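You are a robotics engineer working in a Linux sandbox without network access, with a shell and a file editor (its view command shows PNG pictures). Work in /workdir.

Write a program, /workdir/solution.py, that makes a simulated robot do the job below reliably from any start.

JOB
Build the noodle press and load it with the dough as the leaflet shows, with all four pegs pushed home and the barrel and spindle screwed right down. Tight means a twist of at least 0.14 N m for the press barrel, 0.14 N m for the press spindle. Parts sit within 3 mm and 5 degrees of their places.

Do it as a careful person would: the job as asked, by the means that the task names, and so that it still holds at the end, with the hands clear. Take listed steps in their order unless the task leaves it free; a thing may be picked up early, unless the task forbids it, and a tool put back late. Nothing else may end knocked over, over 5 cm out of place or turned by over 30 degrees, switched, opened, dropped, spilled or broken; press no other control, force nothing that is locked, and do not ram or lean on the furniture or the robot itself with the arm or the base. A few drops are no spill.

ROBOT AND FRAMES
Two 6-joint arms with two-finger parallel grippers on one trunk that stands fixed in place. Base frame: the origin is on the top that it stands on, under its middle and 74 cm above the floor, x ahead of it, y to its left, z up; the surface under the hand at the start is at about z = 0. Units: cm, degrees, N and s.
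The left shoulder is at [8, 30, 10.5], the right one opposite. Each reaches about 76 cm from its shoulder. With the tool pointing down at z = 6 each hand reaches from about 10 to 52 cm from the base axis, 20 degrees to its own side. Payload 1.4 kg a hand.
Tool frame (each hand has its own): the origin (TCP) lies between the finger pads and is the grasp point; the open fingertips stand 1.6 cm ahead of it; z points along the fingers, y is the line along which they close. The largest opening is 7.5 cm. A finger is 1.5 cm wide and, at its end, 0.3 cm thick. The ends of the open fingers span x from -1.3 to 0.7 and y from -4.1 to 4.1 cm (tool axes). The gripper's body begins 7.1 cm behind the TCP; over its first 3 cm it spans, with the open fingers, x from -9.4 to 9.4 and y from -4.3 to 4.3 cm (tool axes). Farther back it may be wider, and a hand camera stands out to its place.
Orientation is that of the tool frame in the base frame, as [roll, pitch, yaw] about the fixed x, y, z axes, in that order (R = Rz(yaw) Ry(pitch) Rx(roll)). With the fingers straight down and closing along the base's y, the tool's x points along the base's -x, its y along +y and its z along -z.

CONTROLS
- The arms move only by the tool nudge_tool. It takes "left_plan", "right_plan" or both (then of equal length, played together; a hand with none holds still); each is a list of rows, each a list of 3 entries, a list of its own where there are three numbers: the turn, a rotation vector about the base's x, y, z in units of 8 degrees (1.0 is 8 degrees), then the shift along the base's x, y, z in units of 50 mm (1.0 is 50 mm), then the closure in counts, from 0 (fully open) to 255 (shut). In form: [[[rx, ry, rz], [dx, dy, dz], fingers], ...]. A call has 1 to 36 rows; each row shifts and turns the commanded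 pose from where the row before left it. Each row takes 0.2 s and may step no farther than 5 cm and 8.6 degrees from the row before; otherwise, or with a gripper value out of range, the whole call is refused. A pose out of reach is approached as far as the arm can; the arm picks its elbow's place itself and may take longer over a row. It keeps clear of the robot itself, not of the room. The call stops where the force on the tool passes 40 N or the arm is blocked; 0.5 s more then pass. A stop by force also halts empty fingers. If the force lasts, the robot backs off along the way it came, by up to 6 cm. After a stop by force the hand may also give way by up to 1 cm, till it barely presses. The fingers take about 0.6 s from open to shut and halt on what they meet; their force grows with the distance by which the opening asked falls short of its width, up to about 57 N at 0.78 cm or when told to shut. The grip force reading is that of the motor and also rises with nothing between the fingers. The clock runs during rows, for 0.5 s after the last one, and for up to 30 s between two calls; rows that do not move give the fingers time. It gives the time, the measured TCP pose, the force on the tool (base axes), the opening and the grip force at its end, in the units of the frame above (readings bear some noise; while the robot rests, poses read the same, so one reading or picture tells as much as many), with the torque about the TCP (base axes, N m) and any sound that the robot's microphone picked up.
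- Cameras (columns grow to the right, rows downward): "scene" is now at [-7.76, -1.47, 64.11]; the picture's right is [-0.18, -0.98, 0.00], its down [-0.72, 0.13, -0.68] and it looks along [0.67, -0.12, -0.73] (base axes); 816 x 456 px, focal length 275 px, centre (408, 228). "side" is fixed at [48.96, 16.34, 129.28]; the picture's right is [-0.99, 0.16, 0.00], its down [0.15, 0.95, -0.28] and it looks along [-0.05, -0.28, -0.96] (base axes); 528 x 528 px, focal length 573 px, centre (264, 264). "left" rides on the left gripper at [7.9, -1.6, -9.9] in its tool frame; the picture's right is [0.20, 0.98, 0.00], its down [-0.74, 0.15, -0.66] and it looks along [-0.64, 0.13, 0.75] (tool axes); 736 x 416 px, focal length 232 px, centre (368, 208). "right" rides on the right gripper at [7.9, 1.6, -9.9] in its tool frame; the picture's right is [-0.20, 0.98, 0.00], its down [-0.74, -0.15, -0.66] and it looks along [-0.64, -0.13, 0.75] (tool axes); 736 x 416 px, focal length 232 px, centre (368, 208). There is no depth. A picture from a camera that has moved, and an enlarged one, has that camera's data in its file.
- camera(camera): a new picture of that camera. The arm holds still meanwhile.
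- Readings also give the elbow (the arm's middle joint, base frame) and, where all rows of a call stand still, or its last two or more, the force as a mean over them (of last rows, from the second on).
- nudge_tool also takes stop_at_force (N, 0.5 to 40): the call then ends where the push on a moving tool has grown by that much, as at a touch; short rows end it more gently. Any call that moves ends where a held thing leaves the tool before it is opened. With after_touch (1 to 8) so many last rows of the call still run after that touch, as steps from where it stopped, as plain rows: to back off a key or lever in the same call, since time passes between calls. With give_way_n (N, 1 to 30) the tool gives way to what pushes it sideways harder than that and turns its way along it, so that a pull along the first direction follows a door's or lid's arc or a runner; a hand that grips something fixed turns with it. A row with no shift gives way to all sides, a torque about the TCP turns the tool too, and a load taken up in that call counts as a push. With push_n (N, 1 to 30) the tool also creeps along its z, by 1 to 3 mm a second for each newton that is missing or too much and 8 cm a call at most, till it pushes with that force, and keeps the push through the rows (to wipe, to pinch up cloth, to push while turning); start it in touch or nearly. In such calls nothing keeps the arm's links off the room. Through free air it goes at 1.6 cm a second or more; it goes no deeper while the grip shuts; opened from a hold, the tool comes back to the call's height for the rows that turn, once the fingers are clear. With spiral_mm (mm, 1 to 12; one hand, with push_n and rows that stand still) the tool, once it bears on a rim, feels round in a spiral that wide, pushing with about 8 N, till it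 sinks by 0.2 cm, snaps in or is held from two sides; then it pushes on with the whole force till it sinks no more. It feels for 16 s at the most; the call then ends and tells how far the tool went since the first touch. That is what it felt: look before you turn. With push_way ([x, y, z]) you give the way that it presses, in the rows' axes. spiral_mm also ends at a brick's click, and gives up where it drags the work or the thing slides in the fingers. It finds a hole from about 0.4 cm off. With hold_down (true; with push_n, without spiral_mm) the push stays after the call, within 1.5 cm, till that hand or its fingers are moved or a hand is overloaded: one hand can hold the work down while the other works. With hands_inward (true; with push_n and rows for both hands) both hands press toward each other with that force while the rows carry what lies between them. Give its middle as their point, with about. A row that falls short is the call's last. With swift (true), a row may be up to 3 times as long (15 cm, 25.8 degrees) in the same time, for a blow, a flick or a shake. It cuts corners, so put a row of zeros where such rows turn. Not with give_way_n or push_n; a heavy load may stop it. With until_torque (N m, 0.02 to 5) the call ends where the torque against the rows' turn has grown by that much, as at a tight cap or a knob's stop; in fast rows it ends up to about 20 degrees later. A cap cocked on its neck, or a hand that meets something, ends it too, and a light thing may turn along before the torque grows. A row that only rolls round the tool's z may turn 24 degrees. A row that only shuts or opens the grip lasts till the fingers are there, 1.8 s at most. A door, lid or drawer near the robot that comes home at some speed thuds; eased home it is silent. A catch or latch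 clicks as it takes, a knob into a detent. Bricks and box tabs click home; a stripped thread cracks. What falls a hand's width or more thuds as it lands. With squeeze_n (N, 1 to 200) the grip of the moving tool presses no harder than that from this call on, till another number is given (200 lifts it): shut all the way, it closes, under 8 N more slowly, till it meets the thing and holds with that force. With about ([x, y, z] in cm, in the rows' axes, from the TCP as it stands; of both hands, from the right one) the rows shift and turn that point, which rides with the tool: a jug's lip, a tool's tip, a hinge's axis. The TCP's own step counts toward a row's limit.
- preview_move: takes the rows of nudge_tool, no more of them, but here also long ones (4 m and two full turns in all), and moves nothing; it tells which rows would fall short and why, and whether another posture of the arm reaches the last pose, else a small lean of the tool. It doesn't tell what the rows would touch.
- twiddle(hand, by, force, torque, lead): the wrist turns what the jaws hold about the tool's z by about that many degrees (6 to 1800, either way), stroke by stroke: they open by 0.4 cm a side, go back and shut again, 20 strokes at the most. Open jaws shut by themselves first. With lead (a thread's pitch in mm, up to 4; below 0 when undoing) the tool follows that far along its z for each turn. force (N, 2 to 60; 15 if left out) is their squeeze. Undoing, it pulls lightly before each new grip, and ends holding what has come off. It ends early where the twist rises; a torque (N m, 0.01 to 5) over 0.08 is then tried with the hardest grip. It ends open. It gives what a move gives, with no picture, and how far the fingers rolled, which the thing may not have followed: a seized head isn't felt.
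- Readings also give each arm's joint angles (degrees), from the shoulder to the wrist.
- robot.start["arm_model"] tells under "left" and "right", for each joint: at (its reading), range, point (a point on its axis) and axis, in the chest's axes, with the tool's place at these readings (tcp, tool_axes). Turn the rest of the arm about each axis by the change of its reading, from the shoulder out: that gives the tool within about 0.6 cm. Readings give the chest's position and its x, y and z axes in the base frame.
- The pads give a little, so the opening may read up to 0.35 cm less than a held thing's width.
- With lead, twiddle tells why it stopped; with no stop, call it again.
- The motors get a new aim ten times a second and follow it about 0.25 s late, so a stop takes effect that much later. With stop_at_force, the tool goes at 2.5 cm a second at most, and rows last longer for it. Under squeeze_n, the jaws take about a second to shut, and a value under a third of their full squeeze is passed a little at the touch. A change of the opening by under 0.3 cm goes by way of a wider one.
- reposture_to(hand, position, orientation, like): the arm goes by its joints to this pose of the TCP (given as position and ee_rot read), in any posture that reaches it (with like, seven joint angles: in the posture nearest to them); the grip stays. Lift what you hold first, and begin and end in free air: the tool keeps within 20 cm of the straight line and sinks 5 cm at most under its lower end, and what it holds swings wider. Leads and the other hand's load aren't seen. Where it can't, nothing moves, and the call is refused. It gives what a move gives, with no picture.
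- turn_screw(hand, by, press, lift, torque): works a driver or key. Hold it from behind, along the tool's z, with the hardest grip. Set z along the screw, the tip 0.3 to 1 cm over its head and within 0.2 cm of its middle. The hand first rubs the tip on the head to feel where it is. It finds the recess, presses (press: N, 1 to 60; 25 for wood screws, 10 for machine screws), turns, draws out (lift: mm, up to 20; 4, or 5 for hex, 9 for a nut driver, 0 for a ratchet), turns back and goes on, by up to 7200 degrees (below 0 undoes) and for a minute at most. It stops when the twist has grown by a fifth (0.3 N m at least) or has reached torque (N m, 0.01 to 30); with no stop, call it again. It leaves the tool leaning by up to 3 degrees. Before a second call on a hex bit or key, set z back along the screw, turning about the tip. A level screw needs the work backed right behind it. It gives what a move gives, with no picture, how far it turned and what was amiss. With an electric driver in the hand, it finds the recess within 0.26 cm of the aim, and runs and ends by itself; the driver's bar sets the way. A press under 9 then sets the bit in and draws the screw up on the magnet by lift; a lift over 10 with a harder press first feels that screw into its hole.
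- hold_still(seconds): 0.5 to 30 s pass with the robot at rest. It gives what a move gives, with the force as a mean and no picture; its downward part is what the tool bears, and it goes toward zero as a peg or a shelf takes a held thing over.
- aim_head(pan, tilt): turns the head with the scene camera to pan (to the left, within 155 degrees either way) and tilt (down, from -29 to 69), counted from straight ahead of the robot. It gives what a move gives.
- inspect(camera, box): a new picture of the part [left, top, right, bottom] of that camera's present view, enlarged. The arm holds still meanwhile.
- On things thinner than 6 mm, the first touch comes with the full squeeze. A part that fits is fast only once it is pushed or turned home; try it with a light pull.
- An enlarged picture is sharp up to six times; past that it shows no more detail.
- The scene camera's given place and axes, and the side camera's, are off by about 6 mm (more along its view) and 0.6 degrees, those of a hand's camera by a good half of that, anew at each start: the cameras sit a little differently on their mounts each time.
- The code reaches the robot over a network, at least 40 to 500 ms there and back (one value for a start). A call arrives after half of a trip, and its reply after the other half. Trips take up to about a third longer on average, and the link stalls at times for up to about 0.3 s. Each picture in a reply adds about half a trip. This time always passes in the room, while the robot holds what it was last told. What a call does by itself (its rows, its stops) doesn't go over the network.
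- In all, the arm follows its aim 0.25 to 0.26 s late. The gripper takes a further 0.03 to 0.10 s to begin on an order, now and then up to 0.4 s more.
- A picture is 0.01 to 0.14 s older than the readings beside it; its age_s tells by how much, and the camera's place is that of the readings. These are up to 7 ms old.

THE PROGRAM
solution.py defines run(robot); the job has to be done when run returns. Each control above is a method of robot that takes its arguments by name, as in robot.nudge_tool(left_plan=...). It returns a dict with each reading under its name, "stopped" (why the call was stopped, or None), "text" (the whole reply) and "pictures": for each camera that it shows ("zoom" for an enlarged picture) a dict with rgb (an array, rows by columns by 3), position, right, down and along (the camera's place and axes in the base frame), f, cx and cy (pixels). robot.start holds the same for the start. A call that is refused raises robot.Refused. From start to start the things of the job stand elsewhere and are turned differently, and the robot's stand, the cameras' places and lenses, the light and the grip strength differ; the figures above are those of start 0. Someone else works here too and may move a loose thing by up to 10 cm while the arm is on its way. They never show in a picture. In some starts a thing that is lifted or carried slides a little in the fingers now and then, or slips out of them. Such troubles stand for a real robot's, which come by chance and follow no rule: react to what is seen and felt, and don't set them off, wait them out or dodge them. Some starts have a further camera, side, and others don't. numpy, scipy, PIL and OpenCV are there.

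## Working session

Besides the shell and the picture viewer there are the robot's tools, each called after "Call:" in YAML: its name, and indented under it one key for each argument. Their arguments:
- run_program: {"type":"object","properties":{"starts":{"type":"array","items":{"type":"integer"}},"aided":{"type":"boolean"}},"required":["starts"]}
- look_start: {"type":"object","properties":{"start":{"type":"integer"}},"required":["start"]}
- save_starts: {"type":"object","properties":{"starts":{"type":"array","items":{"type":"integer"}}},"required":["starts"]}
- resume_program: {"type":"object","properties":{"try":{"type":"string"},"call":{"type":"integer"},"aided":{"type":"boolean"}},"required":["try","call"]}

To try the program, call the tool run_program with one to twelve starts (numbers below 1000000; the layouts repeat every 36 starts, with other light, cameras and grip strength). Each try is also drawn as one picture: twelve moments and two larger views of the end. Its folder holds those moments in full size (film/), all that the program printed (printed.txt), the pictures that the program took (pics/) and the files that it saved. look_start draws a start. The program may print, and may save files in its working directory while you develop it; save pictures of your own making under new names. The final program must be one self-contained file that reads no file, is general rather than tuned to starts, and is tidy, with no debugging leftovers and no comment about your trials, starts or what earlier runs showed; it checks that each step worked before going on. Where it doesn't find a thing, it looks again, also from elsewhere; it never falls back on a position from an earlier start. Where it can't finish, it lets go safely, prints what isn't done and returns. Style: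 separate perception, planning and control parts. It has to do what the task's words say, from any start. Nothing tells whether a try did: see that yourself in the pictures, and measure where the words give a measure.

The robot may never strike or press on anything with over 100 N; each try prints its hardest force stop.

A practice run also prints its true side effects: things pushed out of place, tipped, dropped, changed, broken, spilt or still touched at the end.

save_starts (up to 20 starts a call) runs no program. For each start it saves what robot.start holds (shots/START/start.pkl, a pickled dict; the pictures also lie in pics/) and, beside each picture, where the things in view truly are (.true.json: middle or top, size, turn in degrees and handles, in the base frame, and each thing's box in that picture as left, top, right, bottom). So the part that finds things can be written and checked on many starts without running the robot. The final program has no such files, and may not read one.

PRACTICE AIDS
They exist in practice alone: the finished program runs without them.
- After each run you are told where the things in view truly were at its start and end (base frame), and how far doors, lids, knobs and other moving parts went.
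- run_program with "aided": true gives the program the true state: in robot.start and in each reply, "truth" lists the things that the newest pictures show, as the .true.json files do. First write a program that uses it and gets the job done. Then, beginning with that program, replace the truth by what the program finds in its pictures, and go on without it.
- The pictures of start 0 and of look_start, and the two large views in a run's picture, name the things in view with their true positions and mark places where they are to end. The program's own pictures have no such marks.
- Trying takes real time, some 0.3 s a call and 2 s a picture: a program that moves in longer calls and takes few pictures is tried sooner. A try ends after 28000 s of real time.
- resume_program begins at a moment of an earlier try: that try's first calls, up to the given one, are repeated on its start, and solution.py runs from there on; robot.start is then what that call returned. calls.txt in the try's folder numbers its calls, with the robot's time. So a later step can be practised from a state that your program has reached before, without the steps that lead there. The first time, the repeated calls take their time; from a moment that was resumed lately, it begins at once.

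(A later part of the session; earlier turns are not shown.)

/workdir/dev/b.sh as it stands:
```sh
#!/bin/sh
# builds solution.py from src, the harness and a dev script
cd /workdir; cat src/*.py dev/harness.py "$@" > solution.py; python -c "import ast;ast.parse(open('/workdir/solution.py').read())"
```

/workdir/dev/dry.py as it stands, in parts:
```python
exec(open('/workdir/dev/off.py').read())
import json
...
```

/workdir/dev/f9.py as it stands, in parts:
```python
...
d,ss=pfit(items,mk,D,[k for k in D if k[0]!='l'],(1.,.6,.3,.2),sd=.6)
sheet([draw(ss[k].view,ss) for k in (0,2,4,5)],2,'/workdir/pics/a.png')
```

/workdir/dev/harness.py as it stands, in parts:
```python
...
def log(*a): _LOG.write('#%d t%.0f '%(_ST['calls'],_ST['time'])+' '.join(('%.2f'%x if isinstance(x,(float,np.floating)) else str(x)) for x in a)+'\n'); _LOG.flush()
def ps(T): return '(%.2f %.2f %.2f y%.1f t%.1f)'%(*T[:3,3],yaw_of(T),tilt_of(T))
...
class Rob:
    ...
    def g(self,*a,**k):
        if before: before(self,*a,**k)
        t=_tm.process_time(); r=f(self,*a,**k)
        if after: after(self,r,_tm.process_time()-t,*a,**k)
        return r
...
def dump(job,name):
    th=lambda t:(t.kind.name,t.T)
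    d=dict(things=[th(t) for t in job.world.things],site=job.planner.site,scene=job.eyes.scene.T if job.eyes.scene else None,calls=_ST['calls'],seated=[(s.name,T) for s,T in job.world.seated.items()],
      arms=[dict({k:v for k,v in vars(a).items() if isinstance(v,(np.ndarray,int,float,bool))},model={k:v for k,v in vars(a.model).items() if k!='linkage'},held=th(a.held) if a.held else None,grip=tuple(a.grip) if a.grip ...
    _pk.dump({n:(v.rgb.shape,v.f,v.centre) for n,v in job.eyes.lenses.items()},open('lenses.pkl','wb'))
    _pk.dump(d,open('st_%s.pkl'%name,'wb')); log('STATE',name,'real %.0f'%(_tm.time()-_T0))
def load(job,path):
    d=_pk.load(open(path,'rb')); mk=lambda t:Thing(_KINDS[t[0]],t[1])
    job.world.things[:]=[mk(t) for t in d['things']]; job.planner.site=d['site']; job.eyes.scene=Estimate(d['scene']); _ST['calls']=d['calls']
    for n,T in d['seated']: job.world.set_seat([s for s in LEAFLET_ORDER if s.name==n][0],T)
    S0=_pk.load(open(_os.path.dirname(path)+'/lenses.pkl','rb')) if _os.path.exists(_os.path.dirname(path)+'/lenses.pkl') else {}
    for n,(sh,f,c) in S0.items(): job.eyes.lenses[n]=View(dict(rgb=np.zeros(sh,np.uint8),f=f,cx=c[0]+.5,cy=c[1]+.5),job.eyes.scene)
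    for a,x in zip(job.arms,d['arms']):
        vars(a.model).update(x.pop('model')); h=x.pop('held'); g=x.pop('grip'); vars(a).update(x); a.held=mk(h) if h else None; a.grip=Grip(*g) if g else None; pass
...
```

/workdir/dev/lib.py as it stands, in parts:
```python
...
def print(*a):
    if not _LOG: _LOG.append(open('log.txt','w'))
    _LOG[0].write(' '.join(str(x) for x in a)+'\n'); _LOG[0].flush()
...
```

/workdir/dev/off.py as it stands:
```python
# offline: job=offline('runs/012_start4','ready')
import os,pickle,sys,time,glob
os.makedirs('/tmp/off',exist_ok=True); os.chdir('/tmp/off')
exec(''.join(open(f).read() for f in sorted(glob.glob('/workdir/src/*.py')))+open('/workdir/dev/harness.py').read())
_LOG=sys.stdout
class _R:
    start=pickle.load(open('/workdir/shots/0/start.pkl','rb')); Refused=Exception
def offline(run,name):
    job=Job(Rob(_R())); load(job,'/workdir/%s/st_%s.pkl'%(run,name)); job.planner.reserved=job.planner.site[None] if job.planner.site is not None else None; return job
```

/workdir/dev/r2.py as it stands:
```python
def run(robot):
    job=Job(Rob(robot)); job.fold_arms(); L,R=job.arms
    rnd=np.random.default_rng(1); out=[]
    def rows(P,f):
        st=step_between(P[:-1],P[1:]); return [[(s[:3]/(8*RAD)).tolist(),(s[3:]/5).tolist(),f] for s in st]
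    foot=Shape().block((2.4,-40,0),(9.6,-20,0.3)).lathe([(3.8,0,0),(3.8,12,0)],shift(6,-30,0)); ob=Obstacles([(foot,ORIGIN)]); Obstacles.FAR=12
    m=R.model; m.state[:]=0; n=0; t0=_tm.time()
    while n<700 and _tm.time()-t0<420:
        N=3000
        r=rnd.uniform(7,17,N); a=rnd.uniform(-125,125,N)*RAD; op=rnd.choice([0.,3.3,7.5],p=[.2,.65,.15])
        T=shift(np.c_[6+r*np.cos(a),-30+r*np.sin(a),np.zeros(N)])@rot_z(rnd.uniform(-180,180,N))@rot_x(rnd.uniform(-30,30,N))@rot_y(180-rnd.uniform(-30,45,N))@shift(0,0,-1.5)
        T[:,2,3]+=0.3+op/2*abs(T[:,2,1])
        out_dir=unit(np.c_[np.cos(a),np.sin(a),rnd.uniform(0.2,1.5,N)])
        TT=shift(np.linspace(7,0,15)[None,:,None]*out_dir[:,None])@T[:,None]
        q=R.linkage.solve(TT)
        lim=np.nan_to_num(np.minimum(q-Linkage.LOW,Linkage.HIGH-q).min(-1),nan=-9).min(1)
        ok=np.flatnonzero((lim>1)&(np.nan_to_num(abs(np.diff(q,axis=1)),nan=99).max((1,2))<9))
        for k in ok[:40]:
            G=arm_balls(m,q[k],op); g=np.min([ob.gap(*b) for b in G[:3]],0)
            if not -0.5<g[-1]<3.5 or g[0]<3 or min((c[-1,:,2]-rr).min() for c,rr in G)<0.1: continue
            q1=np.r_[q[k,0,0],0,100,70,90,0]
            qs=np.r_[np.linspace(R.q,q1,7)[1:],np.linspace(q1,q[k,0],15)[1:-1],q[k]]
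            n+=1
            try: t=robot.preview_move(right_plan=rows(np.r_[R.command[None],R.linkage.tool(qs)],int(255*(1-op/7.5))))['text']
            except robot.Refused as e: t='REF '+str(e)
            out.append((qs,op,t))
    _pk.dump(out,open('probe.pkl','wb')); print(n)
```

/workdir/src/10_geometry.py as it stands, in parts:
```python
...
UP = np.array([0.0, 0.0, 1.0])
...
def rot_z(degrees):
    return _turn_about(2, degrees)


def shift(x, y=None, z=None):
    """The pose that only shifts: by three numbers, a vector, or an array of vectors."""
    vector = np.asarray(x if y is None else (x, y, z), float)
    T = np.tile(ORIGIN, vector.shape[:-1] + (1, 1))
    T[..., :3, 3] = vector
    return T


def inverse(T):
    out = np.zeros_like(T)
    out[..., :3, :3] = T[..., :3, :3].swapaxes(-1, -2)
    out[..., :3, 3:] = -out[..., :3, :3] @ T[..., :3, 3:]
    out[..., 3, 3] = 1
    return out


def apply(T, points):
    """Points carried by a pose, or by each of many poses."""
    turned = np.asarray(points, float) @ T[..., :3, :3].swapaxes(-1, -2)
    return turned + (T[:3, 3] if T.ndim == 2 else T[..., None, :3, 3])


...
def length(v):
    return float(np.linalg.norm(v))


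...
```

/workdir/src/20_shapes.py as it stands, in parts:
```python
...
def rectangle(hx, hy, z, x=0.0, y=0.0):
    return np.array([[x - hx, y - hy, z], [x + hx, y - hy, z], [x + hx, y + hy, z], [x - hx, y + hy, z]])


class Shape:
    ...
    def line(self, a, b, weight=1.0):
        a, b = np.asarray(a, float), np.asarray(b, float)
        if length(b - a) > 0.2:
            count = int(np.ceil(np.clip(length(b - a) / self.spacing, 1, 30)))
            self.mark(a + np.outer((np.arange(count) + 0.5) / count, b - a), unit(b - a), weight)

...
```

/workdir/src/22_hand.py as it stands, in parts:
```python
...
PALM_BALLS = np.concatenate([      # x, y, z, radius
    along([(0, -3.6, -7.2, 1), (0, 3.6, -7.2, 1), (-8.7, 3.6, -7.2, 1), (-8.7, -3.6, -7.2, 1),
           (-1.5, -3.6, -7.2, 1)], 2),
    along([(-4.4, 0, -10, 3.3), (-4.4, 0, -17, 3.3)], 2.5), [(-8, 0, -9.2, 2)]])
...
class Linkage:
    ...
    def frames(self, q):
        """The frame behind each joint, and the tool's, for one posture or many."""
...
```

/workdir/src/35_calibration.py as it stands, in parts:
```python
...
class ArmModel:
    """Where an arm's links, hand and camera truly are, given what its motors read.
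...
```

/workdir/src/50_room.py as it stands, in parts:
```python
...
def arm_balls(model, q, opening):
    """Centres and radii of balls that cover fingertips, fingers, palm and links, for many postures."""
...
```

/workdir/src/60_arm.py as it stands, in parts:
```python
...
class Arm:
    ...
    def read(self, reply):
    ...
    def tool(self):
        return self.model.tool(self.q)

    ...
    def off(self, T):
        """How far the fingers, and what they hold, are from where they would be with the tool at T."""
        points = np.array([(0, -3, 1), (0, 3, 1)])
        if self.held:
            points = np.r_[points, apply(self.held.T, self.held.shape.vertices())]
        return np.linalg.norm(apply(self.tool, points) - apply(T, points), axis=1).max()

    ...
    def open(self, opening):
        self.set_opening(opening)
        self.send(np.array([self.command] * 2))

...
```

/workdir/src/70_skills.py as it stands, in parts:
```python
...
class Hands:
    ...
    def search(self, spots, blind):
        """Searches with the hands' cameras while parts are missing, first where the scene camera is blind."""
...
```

```bash
cd /workdir; export OMP_NUM_THREADS=1; cat > /tmp/t2.py <<'EOF'
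exec(open('/workdir/dev/off.py').read())
import collections
o=pickle.load(open('/workdir/runs/026_start14/probe.pkl','rb'))
c=collections.Counter(re.sub(r'[-\d.]+|, ','',re.sub('it does with.*','',x[2]))[:200] for x in o)
for k,v in c.most_common(): print(v,k)
m=ArmModel('right'); m.state[:]=0
rows=[]
for qs,op,t in o:
    r=re.search(r'short: row ([\d, ]+) \(row (\d+):.*?short by ([\d.]+) cm and ([\d.]+)',t)
    if r: rows.append((int(r[2]),len(r[1].split(',')),float(r[3]),float(r[4]),qs[int(r[2])-1],op))
for f,n,s,a,q,op in rows[:60]: print(f,n,s,a,q.round(),op,ps(m.tool(q)))
EOF
timeout 500 python /tmp/t2.py
```

```text
309 right hand would fall short: row  (row : the arm would meet the robot's body; short by  cm and  degrees; no clear posture reaches the last pose from here)
245 right hand would fall short: row  (row : the arm would meet the robot's body; short by  cm and  degrees; no clear posture reaches the last pose from here; 
138 every row is in reach
16 right hand would fall short: row  (row : the arm would meet the robot's body; short by  cm and  degrees; another posture of the arm reaches the last pose)
6 29 4.3 9.0 [102.   0. 100.  70.  90.   0.] 3.3 (0.38 -3.58 14.14 y-78.0 t170.0)
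23 12 0.7 0.0 [-73. -40. 147.  62.  82.  36.] 3.3 (13.83 -39.49 5.67 y71.1 t166.5)
6 29 0.4 1.0 [ 94.   0. 100.  70.  90.   0.] 3.3 (4.28 -3.05 14.14 y-86.4 t170.0)
23 12 0.5 0.0 [ 48. -37. 145.  62.  86.  67.] 3.3 (11.30 -16.47 6.07 y160.9 t169.7)
21 14 0.4 0.0 [ 91. -22. 138.  64.  81.  41.] 3.3 (0.49 -16.63 6.41 y-130.5 t171.3)
6 29 3.1 7.0 [ 99.   0. 100.  70.  90.   0.] 3.3 (1.60 -3.35 14.14 y-80.6 t170.0)
29 6 0.5 0.0 [-53. -16. 142.  63.  95. -72.] 3.3 (9.73 -44.09 3.42 y-159.9 t170.9)
27 8 0.7 0.0 [  9. -52. 157.  56.  88.  86.] 3.3 (19.13 -22.96 3.63 y103.4 t160.7)
31 4 0.6 0.0 [-120.  -50.  157.   52.   97.  105.] 3.3 (-0.50 -45.38 3.41 y-47.2 t158.4)
6 29 6.6 14.0 [107.   0. 100.  70.  90.   0.] 3.3 (-2.06 -4.22 14.14 y-72.6 t170.0)
5 30 1.6 3.0 [99. -3. 96. 70. 90.  0.] 3.3 (1.78 -2.38 17.35 y-81.4 t163.2)
22 13 0.3 0.0 [ 83. -16. 133.  71.  91. -62.] 3.3 (11.89 -16.83 6.74 y-35.1 t171.7)
33 2 0.6 0.0 [ 51. -21. 145.  61.  79. -70.] 3.3 (14.68 -20.77 2.19 y-60.2 t167.9)
6 29 12.5 27.0 [121.   0. 100.  70.  90.   0.] 3.3 (-7.83 -6.80 14.14 y-59.2 t170.0)
29 6 0.7 0.0 [-56. -45. 154.  53.  93. -77.] 3.3 (10.20 -45.48 4.19 y-159.2 t161.0)
28 7 0.4 0.0 [-106.  -18.  140.   57.   98.  -23.] 3.3 (-1.75 -42.59 4.28 y96.3 t171.9)
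6 29 3.7 8.0 [101.   0. 100.  70.  90.   0.] 3.3 (0.95 -3.47 14.14 y-79.2 t170.0)
21 14 0.6 0.0 [  13.  -23.  137.   80.   89. -106.] 3.3 (18.22 -31.01 6.48 y-61.3 t165.7)
27 8 0.8 0.0 [-57. -29. 147.  59. 103. -65.] 3.3 (6.93 -45.22 4.70 y-172.7 t166.7)
28 7 0.5 0.0 [-19.  -1. 134.  63.  88.  -9.] 3.3 (18.31 -34.36 2.63 y169.7 t164.5)
25 10 0.7 0.0 [ 85. -12. 136.  81.  90.  88.] 3.3 (2.57 -19.67 5.79 y176.5 t155.2)
25 10 0.4 0.0 [-120.  -37.  146.   63.  100.   47.] 3.3 (0.52 -40.25 4.83 y12.3 t167.6)
6 29 1.0 2.0 [ 95.   0. 100.  70.  90.   0.] 3.3 (3.74 -3.09 14.14 y-85.2 t170.0)
26 9 0.6 0.0 [ 58. -18. 144.  67.  98. -60.] 3.3 (16.46 -24.96 3.77 y-60.9 t164.8)
24 11 0.8 0.0 [-115.   -9.  132.   70.   87.   63.] 3.3 (4.44 -44.74 5.42 y0.5 t165.4)
30 5 0.6 0.0 [-68. -22. 144.  57.  87.  39.] 3.3 (14.26 -40.29 3.03 y73.1 t176.9)
27 8 0.5 0.0 [-68. -29. 146.  57.  89.  47.] 3.3 (14.06 -40.89 3.58 y64.4 t174.8)
32 3 0.5 0.0 [ 86. -25. 148.  49. 101. -46.] 3.3 (13.34 -15.32 2.98 y-49.4 t166.0)
21 14 0.6 0.0 [-71. -45. 147.  61.  80.  48.] 3.3 (16.11 -39.86 7.18 y61.9 t159.6)
33 2 0.6 0.0 [ 17. -32. 154.  56.  77.  72.] 3.3 (14.78 -19.24 2.35 y125.7 t166.9)
33 2 0.7 0.0 [-84.  -7. 137.  55. 100.  -6.] 3.3 (4.24 -44.96 2.28 y101.9 t168.7)
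26 9 0.6 0.0 [-70. -20. 139.  69.  96.  85.] 3.3 (12.88 -41.66 4.38 y26.2 t169.5)
29 6 0.5 0.0 [ -3. -27. 145.  67.  91. -87.] 7.5 (17.71 -35.39 4.00 y-95.7 t174.6)
6 29 6.3 13.0 [107.   0. 100.  70.  90.   0.] 7.5 (-1.69 -4.11 14.14 y-73.5 t170.0)
34 1 0.4 0.0 [-47. -26. 148.  57.  84. -71.] 7.5 (13.36 -41.35 1.85 y-155.9 t173.9)
31 4 0.4 0.0 [ 43. -12. 140.  67.  82.  94.] 7.5 (11.22 -15.86 3.35 y126.5 t162.0)
32 3 0.7 0.0 [-71. -10. 139.  67.  81. -33.] 7.5 (9.32 -39.31 3.49 y141.7 t161.9)
27 8 0.3 0.0 [ 79.  -7. 136.  66.  88.   4.] 7.5 (7.37 -18.80 4.10 y-105.4 t165.3)
32 3 0.7 0.0 [ 55. -16. 140.  53.  83. -25.] 7.5 (14.83 -17.22 2.88 y-100.1 t172.6)
5 30 3.5 7.0 [103.  -3.  96.  70.  90.   0.] 7.5 (-0.17 -2.74 17.35 y-77.3 t163.2)
25 10 0.6 0.0 [-87.  -9. 136.  61.  93.   3.] 7.5 (6.13 -42.97 3.34 y89.2 t170.6)
30 5 0.5 0.0 [  4. -33. 149.  55.  84. -39.] 3.3 (18.82 -30.06 2.89 y-136.0 t169.1)
14 21 1.0 10.0 [ 91. -20. 129.  56.  91.  65.] 3.3 (2.02 -7.47 8.99 y-155.5 t165.3)
5 30 2.6 6.0 [101.  -3.  96.  70.  90.   0.] 3.3 (0.75 -2.55 17.35 y-79.3 t163.2)
26 9 0.7 0.0 [ 41. -40. 155.  51.  83.  86.] 3.3 (13.25 -15.24 2.98 y136.7 t164.0)
5 30 1.8 4.0 [99. -3. 96. 70. 90.  0.] 3.3 (1.58 -2.41 17.35 y-81.0 t163.2)
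29 6 0.6 0.0 [ 32. -27. 144.  63.  82. -48.] 3.3 (16.20 -24.89 3.80 y-100.6 t172.2)
31 4 0.6 0.0 [-50. -17. 141.  48.  80.  -1.] 3.3 (18.95 -41.17 3.04 y130.6 t167.4)
33 2 0.5 0.0 [ 61. -43. 158.  47. 104. -59.] 3.3 (19.23 -22.09 2.41 y-63.1 t157.7)
27 8 0.6 0.0 [-18. -26. 142.  71.  98.  82.] 3.3 (17.56 -31.62 4.71 y81.3 t169.2)
25 10 0.6 0.0 [-110.  -18.  141.   64.   95.   86.] 3.3 (3.83 -44.81 3.32 y-15.3 t172.2)
20 15 1.3 3.0 [ 59. -18. 138.  66.  76.  25.] 3.3 (6.92 -16.90 6.08 y-145.4 t164.4)
33 2 0.5 0.0 [-49. -36. 154.  56.  85.  79.] 3.3 (18.61 -35.64 2.24 y53.4 t172.4)
6 29 5.7 12.0 [105.   0. 100.  70.  90.   0.] 3.3 (-1.09 -3.94 14.14 y-74.8 t170.0)
6 29 4.1 9.0 [101.   0. 100.  70.  90.   0.] 3.3 (0.64 -3.53 14.14 y-78.6 t170.0)
27 8 0.5 0.0 [ 39.  -0. 134.  64.  91.  -6.] 3.3 (16.24 -22.78 2.81 y-134.5 t162.6)
30 5 0.7 0.0 [-94. -18. 141.  57.  86.  48.] 3.3 (9.34 -44.62 3.44 y38.5 t176.5)
29 6 0.7 0.0 [-109.  -17.  146.   53.   75.   99.] 3.3 (8.51 -48.62 2.49 y-29.1 t164.6)
6 29 4.6 10.0 [103.   0. 100.  70.  90.   0.] 3.3 (0.01 -3.66 14.14 y-77.2 t170.0)
33 2 0.6 0.0 [-75.  -9. 137.  56.  81. -17.] 3.3 (11.19 -43.81 2.44 y122.3 t169.6)
```

```bash
cd /workdir; export OMP_NUM_THREADS=1; cat > /tmp/t2.py <<'EOF'
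exec(open('/workdir/dev/off.py').read())
good,bad=pickle.load(open('/tmp/gb.pkl','rb'))
m=ArmModel('right'); m.state[:]=0
bad=[b for b in bad if b[3]>21]
good=[g for g in good if m.tool(g[0])[2,3]<14]
Q=np.array([g[0] for g in good]+[b[0] for b in bad]); OP=np.array([g[1] for g in good]+[b[1] for b in bad]); Y=np.r_[np.zeros(len(good)),np.ones(len(bad))]>0
T=m.tool(Q)
# greedy with base-frame points and boxes, tool points on a lattice
tp=np.array(list(itertools.product(np.arange(-11,11.1,1.),np.arange(-6,6.1,1.5),np.arange(-16,2,1.5))))
W=apply(T,tp).astype(np.float32)-np.float32([6,-30,0])
def box(P,c,h): 
    d=abs(P-np.float32(c))-np.float32(h); return np.linalg.norm(np.maximum(d,0),axis=-1)+np.minimum(d.max(-1),0)
D={}
for hy in (0,3,6,10):
  for hx in (0,3.6):
    for z in (0,4,7,10,13): D['box hx%.0f hy%.0f top%.0f'%(hx,hy,z)]=box(W,[0,0,z-20],[hx,hy,20])
left=Y.copy()
TH={k:np.sort(d[~Y],axis=0)[3] for k,d in D.items()}
for it in range(12):
    best=(0,)
    for k,d in D.items():
        th=TH[k]; sc=(d[left]<th).sum(0)
        j=sc.argmax()
        if sc[j]>best[0]: best=(sc[j],k,j,th[j])
    if best[0]==0: break
    s,k,j,th=best; left&=~(D[k][:,j]<th); print(s,k,tp[j],round(th,1),'left',left.sum())
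EOF
timeout 500 python /tmp/t2.py; python - <<'EOF'
import cv2
im=cv2.imread('/workdir/runs/029_start4/v0865.jpg'); print(im.shape)
cv2.imwrite('/workdir/pics/a.jpg',im[700:1216,1000:1800])
EOF
```

```text
31 box hx0 hy0 top13 [ 11.    1.5 -10. ] 5.1 left 366
28 box hx0 hy6 top4 [ 0.  -4.5 -4. ] 5.9 left 338
24 box hx0 hy0 top10 [ 0.  -6.  -5.5] 7.1 left 314
24 box hx0 hy6 top4 [-3.  3. -4.] 7.7 left 290
16 box hx0 hy0 top10 [ 1.   6.  -5.5] 6.5 left 274
16 box hx0 hy0 top13 [ 10.    3.  -11.5] 5.6 left 258
16 box hx0 hy6 top7 [-5. -3. -7.] 6.9 left 242
15 box hx0 hy10 top4 [-2.  -3.   0.5] 3.1 left 227
13 box hx0 hy6 top0 [ 1.  6. -4.] 7.0 left 214
12 box hx0 hy0 top10 [-4.  -4.5 -7. ] 8.6 left 202
11 box hx0 hy0 top10 [11.   3.  -5.5] 4.0 left 191
11 box hx0 hy6 top4 [ 0.   4.5 -2.5] 5.5 left 180
(1216, 2176, 3)
```

View /workdir/pics/a.jpg

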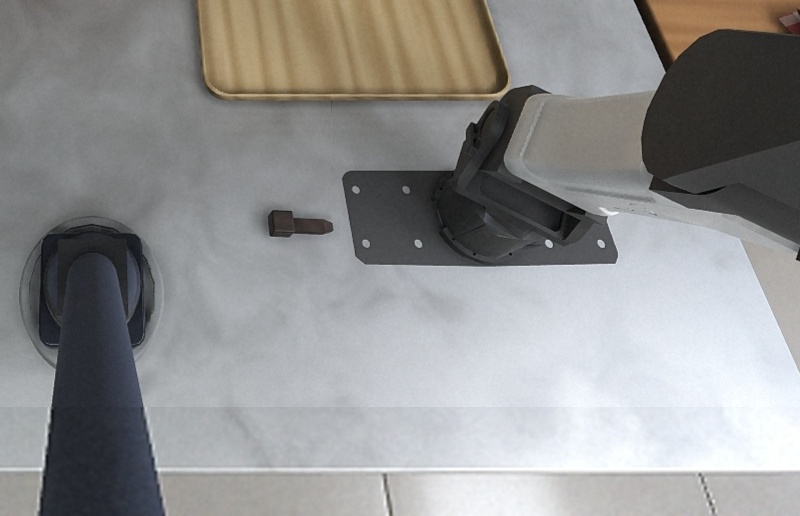

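```bash
cd /workdir; export OMP_NUM_THREADS=1; cat > /tmp/t2.py <<'EOF'
exec(open('/workdir/dev/off.py').read())
from scipy.spatial import cKDTree
good,bad=pickle.load(open('/tmp/gb.pkl','rb'))
m=ArmModel('right'); m.state[:]=0
bad=[b for b in bad if b[3]>21]
good=[g for g in good if m.tool(g[0])[2,3]<14]
Q=np.array([g[0] for g in good]+[b[0] for b in bad]); OP=np.array([g[1] for g in good]+[b[1] for b in bad]); Y=np.r_[np.zeros(len(good)),np.ones(len(bad))]>0
Fr=m.frames(Q); T=Fr[6]
G=arm_balls(m,Q,OP); n=len(PALM_BALLS)
groups=dict(tip=(G[0][0],0.),fing=(G[1][0],0.),palm=(G[2][0][:,:n],G[2][1][:n]),cam=(G[2][0][:,n:],G[2][1][n:]))
def surf(V):
    H=ConvexHull(V); r=np.random.default_rng(0); P=[]
    for s in H.simplices:
        a,b,c=V[s]; k=int(length(np.cross(b-a,c-a))*8)+3; w=r.dirichlet([1,1,1],k); P.append(w@V[s])
    return cKDTree(np.concatenate(P+[V]))
circ=rot_z(np.arange(24)*15)[:,:3,0]
def loc(F,c): I=inverse(F); return np.einsum('nij,npj->npi',I[:,:3,:3],c)+I[:,None,:3,3]
bodies={'tent':(surf(np.r_[rectangle(3.6,10,0.2),rectangle(3.6,10,-1.5),circ*3.6+6*UP]),np.tile(shift(6,-30,0),(len(Q),1,1))),
 'sh':(surf(np.array(list(itertools.product((-3,5),(-3.5,3.5),(-4.5,3))))),Fr[0]),
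 'ua':(surf(np.array(list(itertools.product((-2.5,2.5),(-3,3),(0,26))))),Fr[1])}
F={}
for b,(tree,fr) in bodies.items():
    for k,(c,r) in groups.items(): F[b+'-'+k]=(tree.query(loc(fr,c))[0]-r).min(1)
for k,f in F.items(): print('%-10s'%k,'good',np.percentile(f[~Y],[0,0.3,1,3,10]).round(1),'bad',np.percentile(f[Y],[1,5,10,25,50]).round(1))
pickle.dump((F,Y,Q,OP),open('/tmp/F.pkl','wb'))
im=np.full((1000,1500,3),255,np.uint8)
for k,(a,b) in enumerate([('tent-tip','tent-fing'),('tent-fing','sh-palm'),('tent-fing','sh-fing'),('sh-cam','ua-cam'),('tent-palm','tent-fing'),('sh-palm','ua-palm')]):
    o=np.array([k%3*500+20,k//3*500+30])
    for v in range(0,10): cv2.line(im,tuple(map(int,o+[v*45,0])),tuple(map(int,o+[v*45,450])),(220,220,220)); cv2.line(im,tuple(map(int,o+[0,v*45])),tuple(map(int,o+[450,v*45])),(220,220,220))
    for x,y,yy in zip(F[a],F[b],Y):
        if max(x,y)<10: u=o+np.array([x,y])*45; cv2.circle(im,(int(u[0]),int(u[1])),2 if yy else 1,(0,0,255) if yy else (0,150,0),-1)
    cv2.putText(im,'x %s  y(down) %s'%(a,b),tuple(map(int,o+[0,-8])),0,.5,(0,0,0))
cv2.imwrite('/workdir/pics/a.png',im)
EOF
timeout 500 python /tmp/t2.py
```

```text
tent-tip   good [0.1 0.4 1.1 2.  3. ] bad [0.3 1.7 2.2 3.2 4.3]
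tent-fing  good [2.1 2.4 2.9 3.6 4.4] bad [1.9 3.2 3.7 4.4 5.4]
tent-palm  good [2.8 3.9 4.4 5.2 6.3] bad [3.9 4.9 5.5 6.3 7.3]
tent-cam   good [4.9 5.3 5.6 6.  6.9] bad [ 5.1  5.7  6.4  8.2 10.8]
sh-tip     good [1.6 2.2 3.  3.5 4.7] bad [2.3 3.2 3.8 5.1 6.5]
sh-fing    good [0.3 1.1 1.5 2.1 3.1] bad [0.8 1.7 2.4 3.2 4.8]
sh-palm    good [0.3 1.5 1.9 2.4 3.1] bad [1.3 2.  2.4 3.1 4.3]
sh-cam     good [-0.8 -0.4 -0.2  0.1  0.9] bad [-0.7 -0.2  0.2  1.3  5.2]
ua-tip     good [3.8 4.8 5.3 6.1 7.3] bad [5.1 6.5 7.  8.3 9.7]
ua-fing    good [1.7 2.2 2.7 3.4 4.4] bad [2.  3.3 3.7 4.8 6.3]
ua-palm    good [2.2 3.  3.4 3.8 4.3] bad [3.  3.3 3.6 4.1 5.6]
ua-cam     good [-0.3  0.1  0.4  0.8  1.4] bad [-0.2  0.4  0.6  1.4  6.3]
```

View /workdir/pics/a.png

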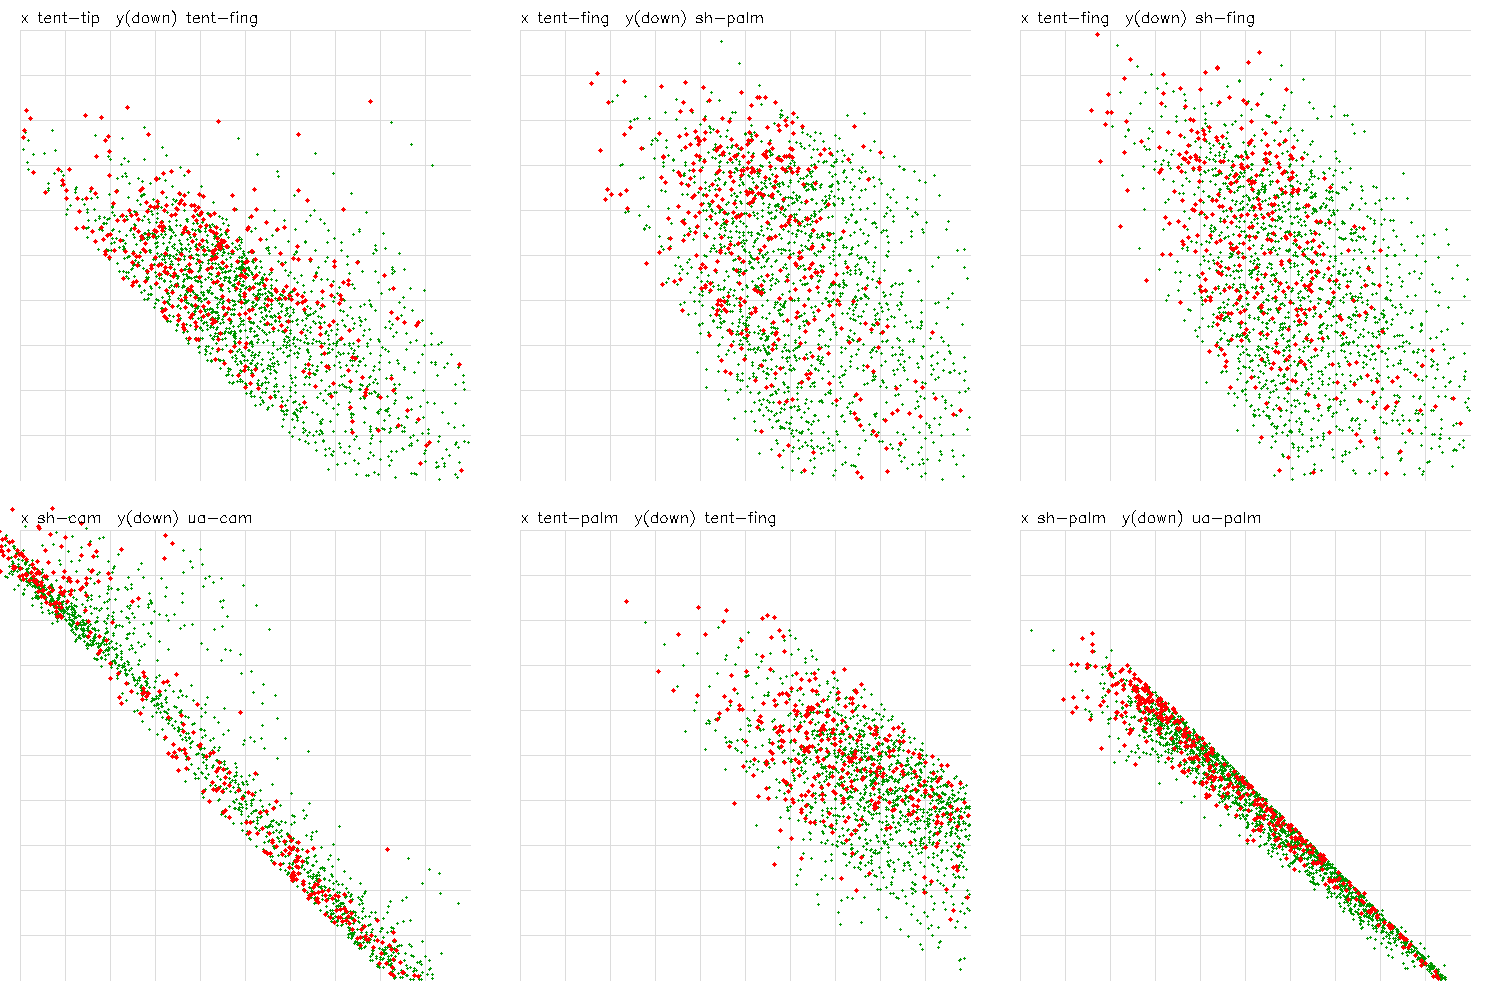

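```bash
cd /workdir; export OMP_NUM_THREADS=1; sed -i 's/^Fr=m.frames(Q); T=Fr\[6\]/OP0=OP; OP=OP*0+7.5; Fr=m.frames(Q); T=Fr[6]/' /tmp/t2.py; timeout 500 python /tmp/t2.py
```

```text
tent-tip   good [0.1 0.5 0.9 1.3 2. ] bad [0.3 0.9 1.3 2.  3.1]
tent-fing  good [0.4 1.8 2.2 2.7 3.3] bad [1.5 2.2 2.5 3.2 4. ]
tent-palm  good [2.8 3.9 4.4 5.2 6.3] bad [3.9 4.9 5.5 6.3 7.3]
tent-cam   good [4.9 5.3 5.6 6.  6.9] bad [ 5.1  5.7  6.4  8.2 10.8]
sh-tip     good [0.8 1.4 1.8 2.4 3.4] bad [1.2 1.9 2.5 3.8 5. ]
sh-fing    good [0.1 0.2 0.6 1.1 1.7] bad [0.2 0.7 1.  1.5 3.1]
sh-palm    good [0.3 1.5 1.9 2.4 3.1] bad [1.3 2.  2.4 3.1 4.3]
sh-cam     good [-0.8 -0.4 -0.2  0.1  0.9] bad [-0.7 -0.2  0.2  1.3  5.2]
ua-tip     good [2.6 3.7 3.9 4.8 6.2] bad [4.  5.3 6.  7.2 8.6]
ua-fing    good [1.1 1.5 1.9 2.3 3. ] bad [1.4 1.8 2.2 3.4 4.8]
ua-palm    good [2.2 3.  3.4 3.8 4.3] bad [3.  3.3 3.6 4.1 5.6]
ua-cam     good [-0.3  0.1  0.4  0.8  1.4] bad [-0.2  0.4  0.6  1.4  6.3]
```

View /workdir/pics/a.png

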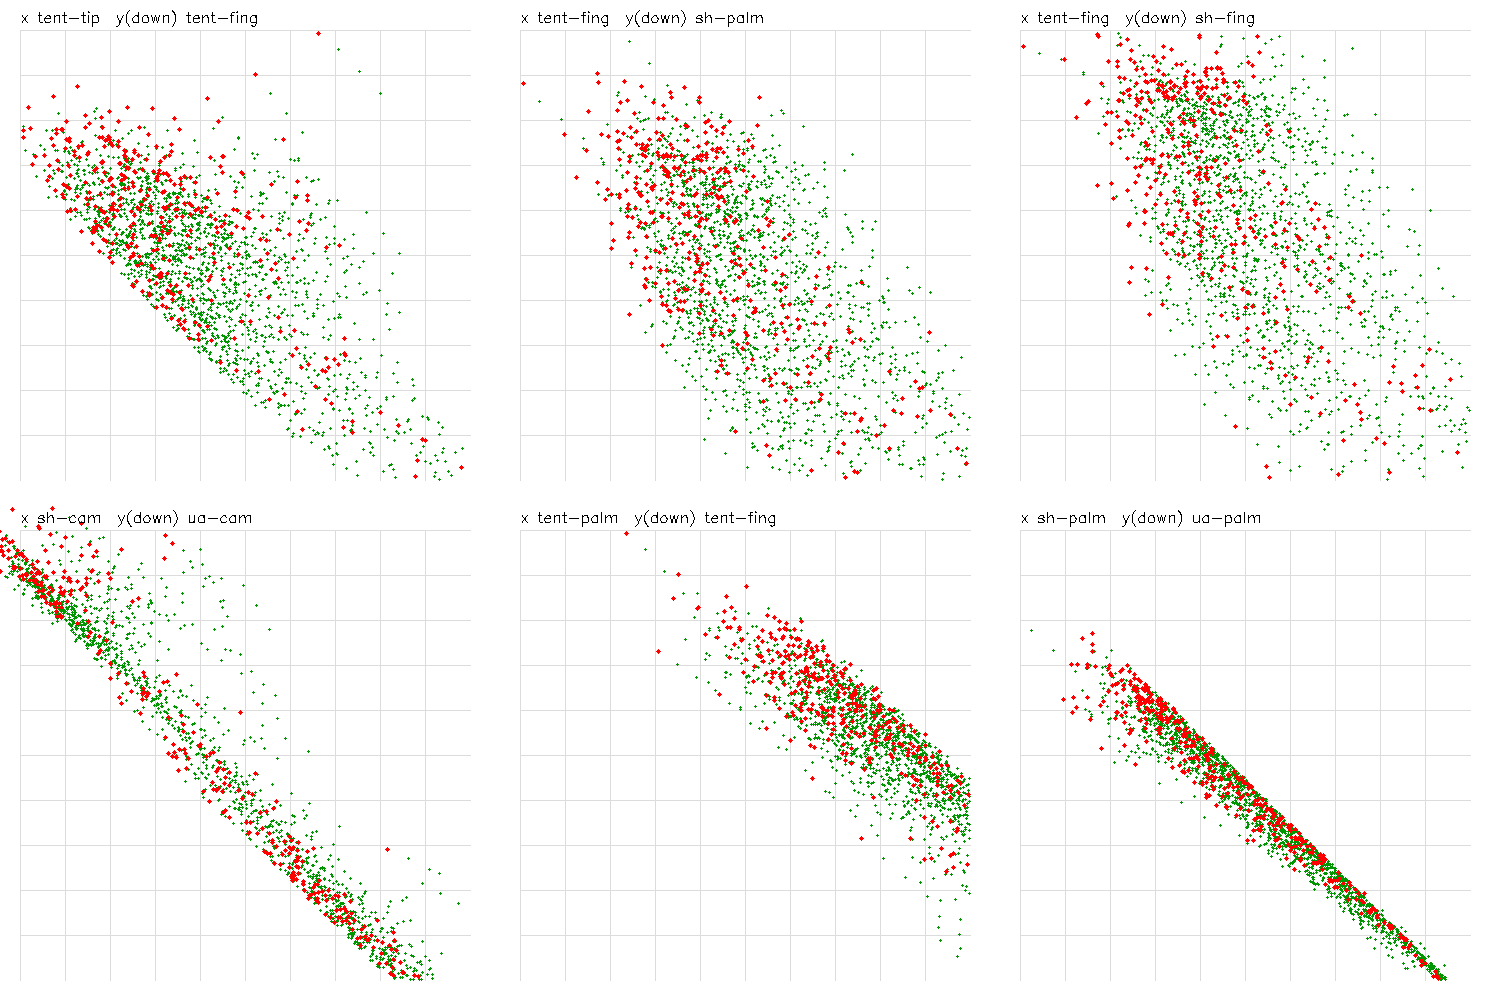

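```bash
cd /workdir; export OMP_NUM_THREADS=1; cat > /tmp/t3.py <<'EOF'
exec(open('/workdir/dev/off.py').read())
from scipy.optimize import minimize
F,Y,Q,OP=pickle.load(open('/tmp/F.pkl','rb'))
m=ArmModel('right'); m.state[:]=0
keep=(F['sh-cam']>1.2)&(F['ua-cam']>1.5)
print((keep&Y).sum(),(keep&~Y).sum())
T=m.tool(Q[keep]); Y=Y[keep]; Q=Q[keep]
# generic: hand = K spheres (mirror pairs), body = K capsules; gradient descent by hand
rng=np.random.default_rng(0)
R,P=T[:,:3,:3],T[:,:3,3]-[6,-30,0]
F0=m.frames(Q)[0]
def gap(p):
    h=p[:12].reshape(3,4); c=np.r_[h[:,:3],h[:,:3]*[1,-1,1]]; r=np.r_[h[:,3],h[:,3]]
    W=np.einsum('nij,pj->npi',R,c)+P[:,None]
    d=abs(W-[0,0,p[14]-20])-[abs(p[12]),abs(p[13]),20]
    g1=np.linalg.norm(np.maximum(d,0),axis=-1)-r
    S=np.einsum('nij,j->ni',F0[:,:3,:3],[p[15],p[16],0])
    d=W-S[:,None]; g2=np.sqrt(d[...,0]**2+d[...,1]**2+np.maximum(abs(d[...,2]-p[17])-abs(p[18]),0)**2)-r-p[19]
    return np.concatenate([g1,g2],1)
w=np.where(Y,3.,1.)
def loss(p,s):
    G=gap(p); g=-0.15*np.log(np.exp(-np.clip(G,-5,20)/0.15).sum(1)); return -(w*np.log(2e-2+1/(1+np.exp(np.clip(np.where(Y,g,-g)/s,-40,40))))).sum()
res=[]
for it in range(10):
    p=np.r_[0,4,0,3, -1,4,-4,4, -6,4,-5,4, 2,7,4, 1,0,9,3,2.]+rng.normal(size=20)*1.0
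    for s in (0.5,0.25,0.15): r=minimize(loss,p,args=(s,),method='L-BFGS-B',options=dict(maxiter=60)); p=r.x
    G=gap(p); g=G.min(1); res.append((r.fun,p))
    print('%.0f'%r.fun,p.round(1),'\n   good',np.percentile(g[~Y],[0,1,5,20]).round(1),'bad',np.percentile(g[Y],[5,50,75,90,97]).round(1),np.bincount(G[Y].argmin(1),minlength=12),flush=True)
EOF
timeout 550 python /tmp/t3.py
```

```text
280 1484
681 [-0.5  3.1 -0.1  3.8 -2.1  1.7 -5.6  7.2 -7.5  5.6 -6.   3.4 -1.4  8.8  4.4  3.4  0.4  9.8 -0.   1.3] 
   good [-1.4 -0.7 -0.3  0.2] bad [-0.9 -0.3 -0.1  0.1  0.3] [32 41  3 48 49  3  0 33  6  0 54 11]
664 [-0.9  3.  -0.5  5.5 -0.7  4.6 -5.8  5.6 -5.2  3.7 -5.9  6.4  0.5  7.7  4.   3.2  0.3  9.7  0.2  0.1] 
   good [-1.8 -0.7 -0.2  0.2] bad [-1.  -0.3 -0.1  0.1  0.4] [45 16 15 72 18 16  0 29 10  0 35 24]
681 [-0.5  3.1 -0.1  3.8 -2.1  1.7 -5.6  7.1 -7.5  5.6 -6.   3.4  1.4  8.8  4.4  3.4  0.4  9.8  0.   1.2] 
   good [-1.4 -0.7 -0.3  0.2] bad [-0.9 -0.3 -0.1  0.1  0.3] [32 40  3 48 49  3  0 33  7  0 54 11]
991 [-0.7  2.   1.2  1.1 -1.2  1.9 -3.5  7.  -4.4  2.5 -6.6  6.9  0.6  7.9  5.   2.3 -0.8  9.   1.9  1.6] 
   good [-2.1 -1.1 -0.4  0.2] bad [-1.2 -0.3 -0.   0.3  0.9] [ 0 62 13  0 91 14  0 25 15  0 27 33]
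968 [ 0.2  3.4 -0.4  1.9 -1.5  1.4 -4.4  8.1 -5.8  5.2 -5.7  4.6 -0.4  7.5  5.  -2.1  0.2  9.2  0.   5.7] 
   good [-2.4 -1.1 -0.4  0.2] bad [-1.1 -0.3  0.   0.3  0.9] [ 0 66  9  0 97 10  0 30 10  0 39 19]
681 [-0.5  3.1 -0.1  3.9 -2.1  1.7 -5.6  7.2 -7.5  5.6 -6.   3.4  1.4  8.7  4.4  3.3  0.4  9.8 -0.   1.3] 
   good [-1.4 -0.7 -0.3  0.2] bad [-0.9 -0.3 -0.1  0.1  0.3] [32 41  3 49 50  3  0 33  6  0 53 10]
681 [-0.5  3.1 -0.1  3.8 -2.1  1.7 -5.6  7.2 -7.5  5.6 -6.   3.4  1.4  8.8  4.4  3.5  0.4  9.8 -0.   1.2] 
   good [-1.4 -0.7 -0.3  0.2] bad [-0.9 -0.3 -0.1  0.1  0.3] [32 40  3 48 49  4  0 33  7  0 54 10]
664 [-0.9  2.9 -0.5  5.6 -0.6  4.7 -5.7  5.6 -5.2  3.8 -5.9  6.4 -0.5  7.6  4.   2.4  0.4  9.7 -0.   0.7] 
   good [-1.9 -0.7 -0.2  0.2] bad [-1.  -0.3 -0.1  0.1  0.4] [45 16 16 73 20 16  0 28 10  0 34 22]
660 [-0.4  3.6 -0.2  4.5 -0.2  5.1 -5.5  4.6 -4.3  2.7 -5.8  7.   0.9  7.7  4.4  2.   0.4  9.5 -0.   1.7] 
   good [-1.4 -0.6 -0.2  0.2] bad [-0.9 -0.3 -0.1  0.2  0.5] [42 16 20 67 16 24  0 22 15  0 32 26]
681 [-0.5  3.1 -0.   3.9 -2.1  1.7 -5.6  7.2 -7.5  5.6 -6.   3.4  1.4  8.7  4.3  3.3  0.4  9.8  0.   1.3] 
   good [-1.4 -0.7 -0.3  0.2] bad [-1.  -0.3 -0.1  0.1  0.3] [32 41  3 48 51  3  0 33  6  0 53 10]
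```

```bash
cd /workdir; sed -e 's/job.fold_arms(); L,R=job.arms/job.fold_arms(); L,R=job.arms; R.open(3.3)/' -e 's/n<700/n<240/' dev/r2.py > dev/r4.py; dev/b.sh dev/r4.py
```

```text
(no output)
```

Call:
run_program:
  starts: [14]

```text
start 14: the program ran to its end; ended at 96 s after 249 calls; force stops 0; side effects: none; picture: runs/030_start14/film.png
truly, at the start (base frame, cm): press base middle [35.6, -9.9, 1.6], turned 52.0 degrees; press post middle [47.9, 30.5, 13.3], turned -94.0 degrees; press post middle [47.3, 21.5, 13.3], turned -94.0 degrees; steel bowl middle [47.7, -30.3, 2.7], turned 8.0 degrees; press bed middle [38.1, 26.6, 1.8], turned -94.0 degrees; noodle die middle [13.1, -14.1, 0.8], turned 94.0 degrees; rice dough middle [41.1, -59.5, 1.4], turned 92.0 degrees; press plunger middle [18.5, -2.9, 2.4], turned 63.0 degrees; press beam middle [19.7, 10.8, 1.0], turned 164.0 degrees; press peg middle [28.7, -37.8, 1.4], turned -90.0 degrees; press peg middle [31.2, -46.4, 1.4], turned -156.0 degrees; press peg middle [11.5, -37.4, 0.9], turned 2.0 degrees; press peg middle [35.2, -59.9, 0.9], turned 123.0 degrees; press barrel middle [35.7, -37.5, 3.6], turned -90.0 degrees; press spindle middle [46.9, -51.5, 3.9], turned -24.0 degrees; frame tray middle [36.6, 26.7, 1.4], turned -94.0 degrees
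truly, at the end (base frame, cm): press base middle [35.6, -9.9, 1.6], turned 52.0 degrees; press post middle [47.9, 30.5, 13.3], turned -94.0 degrees; press post middle [47.3, 21.5, 13.3], turned -94.0 degrees; steel bowl middle [47.7, -30.3, 2.7], turned 8.0 degrees; press bed middle [38.1, 26.6, 1.8], turned -94.0 degrees; noodle die middle [13.1, -14.1, 0.8], turned 94.0 degrees; rice dough middle [41.1, -59.5, 1.4], turned 92.0 degrees; press plunger middle [18.5, -2.9, 2.4], turned 63.0 degrees; press beam middle [19.7, 10.8, 1.0], turned 164.0 degrees; press peg middle [28.7, -37.8, 1.4], turned -90.0 degrees; press peg middle [31.2, -46.4, 1.4], turned -156.0 degrees; press peg middle [11.5, -37.4, 0.9], turned 2.0 degrees; press peg middle [35.2, -59.9, 0.9], turned 123.0 degrees; press barrel middle [35.7, -37.5, 3.6], turned -90.0 degrees; press spindle middle [46.9, -51.5, 3.9], turned -24.0 degrees; fittings tray middle [37.2, -37.5, 1.6], turned -90.0 degrees
242
```

```bash
cd /workdir; python - <<'EOF'
import pickle,re,numpy as np,collections
a=pickle.load(open('/workdir/runs/026_start14/probe.pkl','rb')); b=pickle.load(open('/workdir/runs/030_start14/probe.pkl','rb'))
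f=lambda t:(lambda r:int(r[1]) if r else 35)(re.search(r'\(row (\d+):',t))
d=[f(y[2])-f(x[2]) for x,y in zip(a,b) if np.allclose(x[0][-1],y[0][-1]) and f(x[2])>19]
print(len(d),sorted(collections.Counter(d).items()))
EOF
```

```text
195 [(-3, 1), (-2, 1), (-1, 4), (0, 82), (1, 9), (2, 15), (3, 14), (4, 44), (5, 13), (6, 10), (7, 2)]
```

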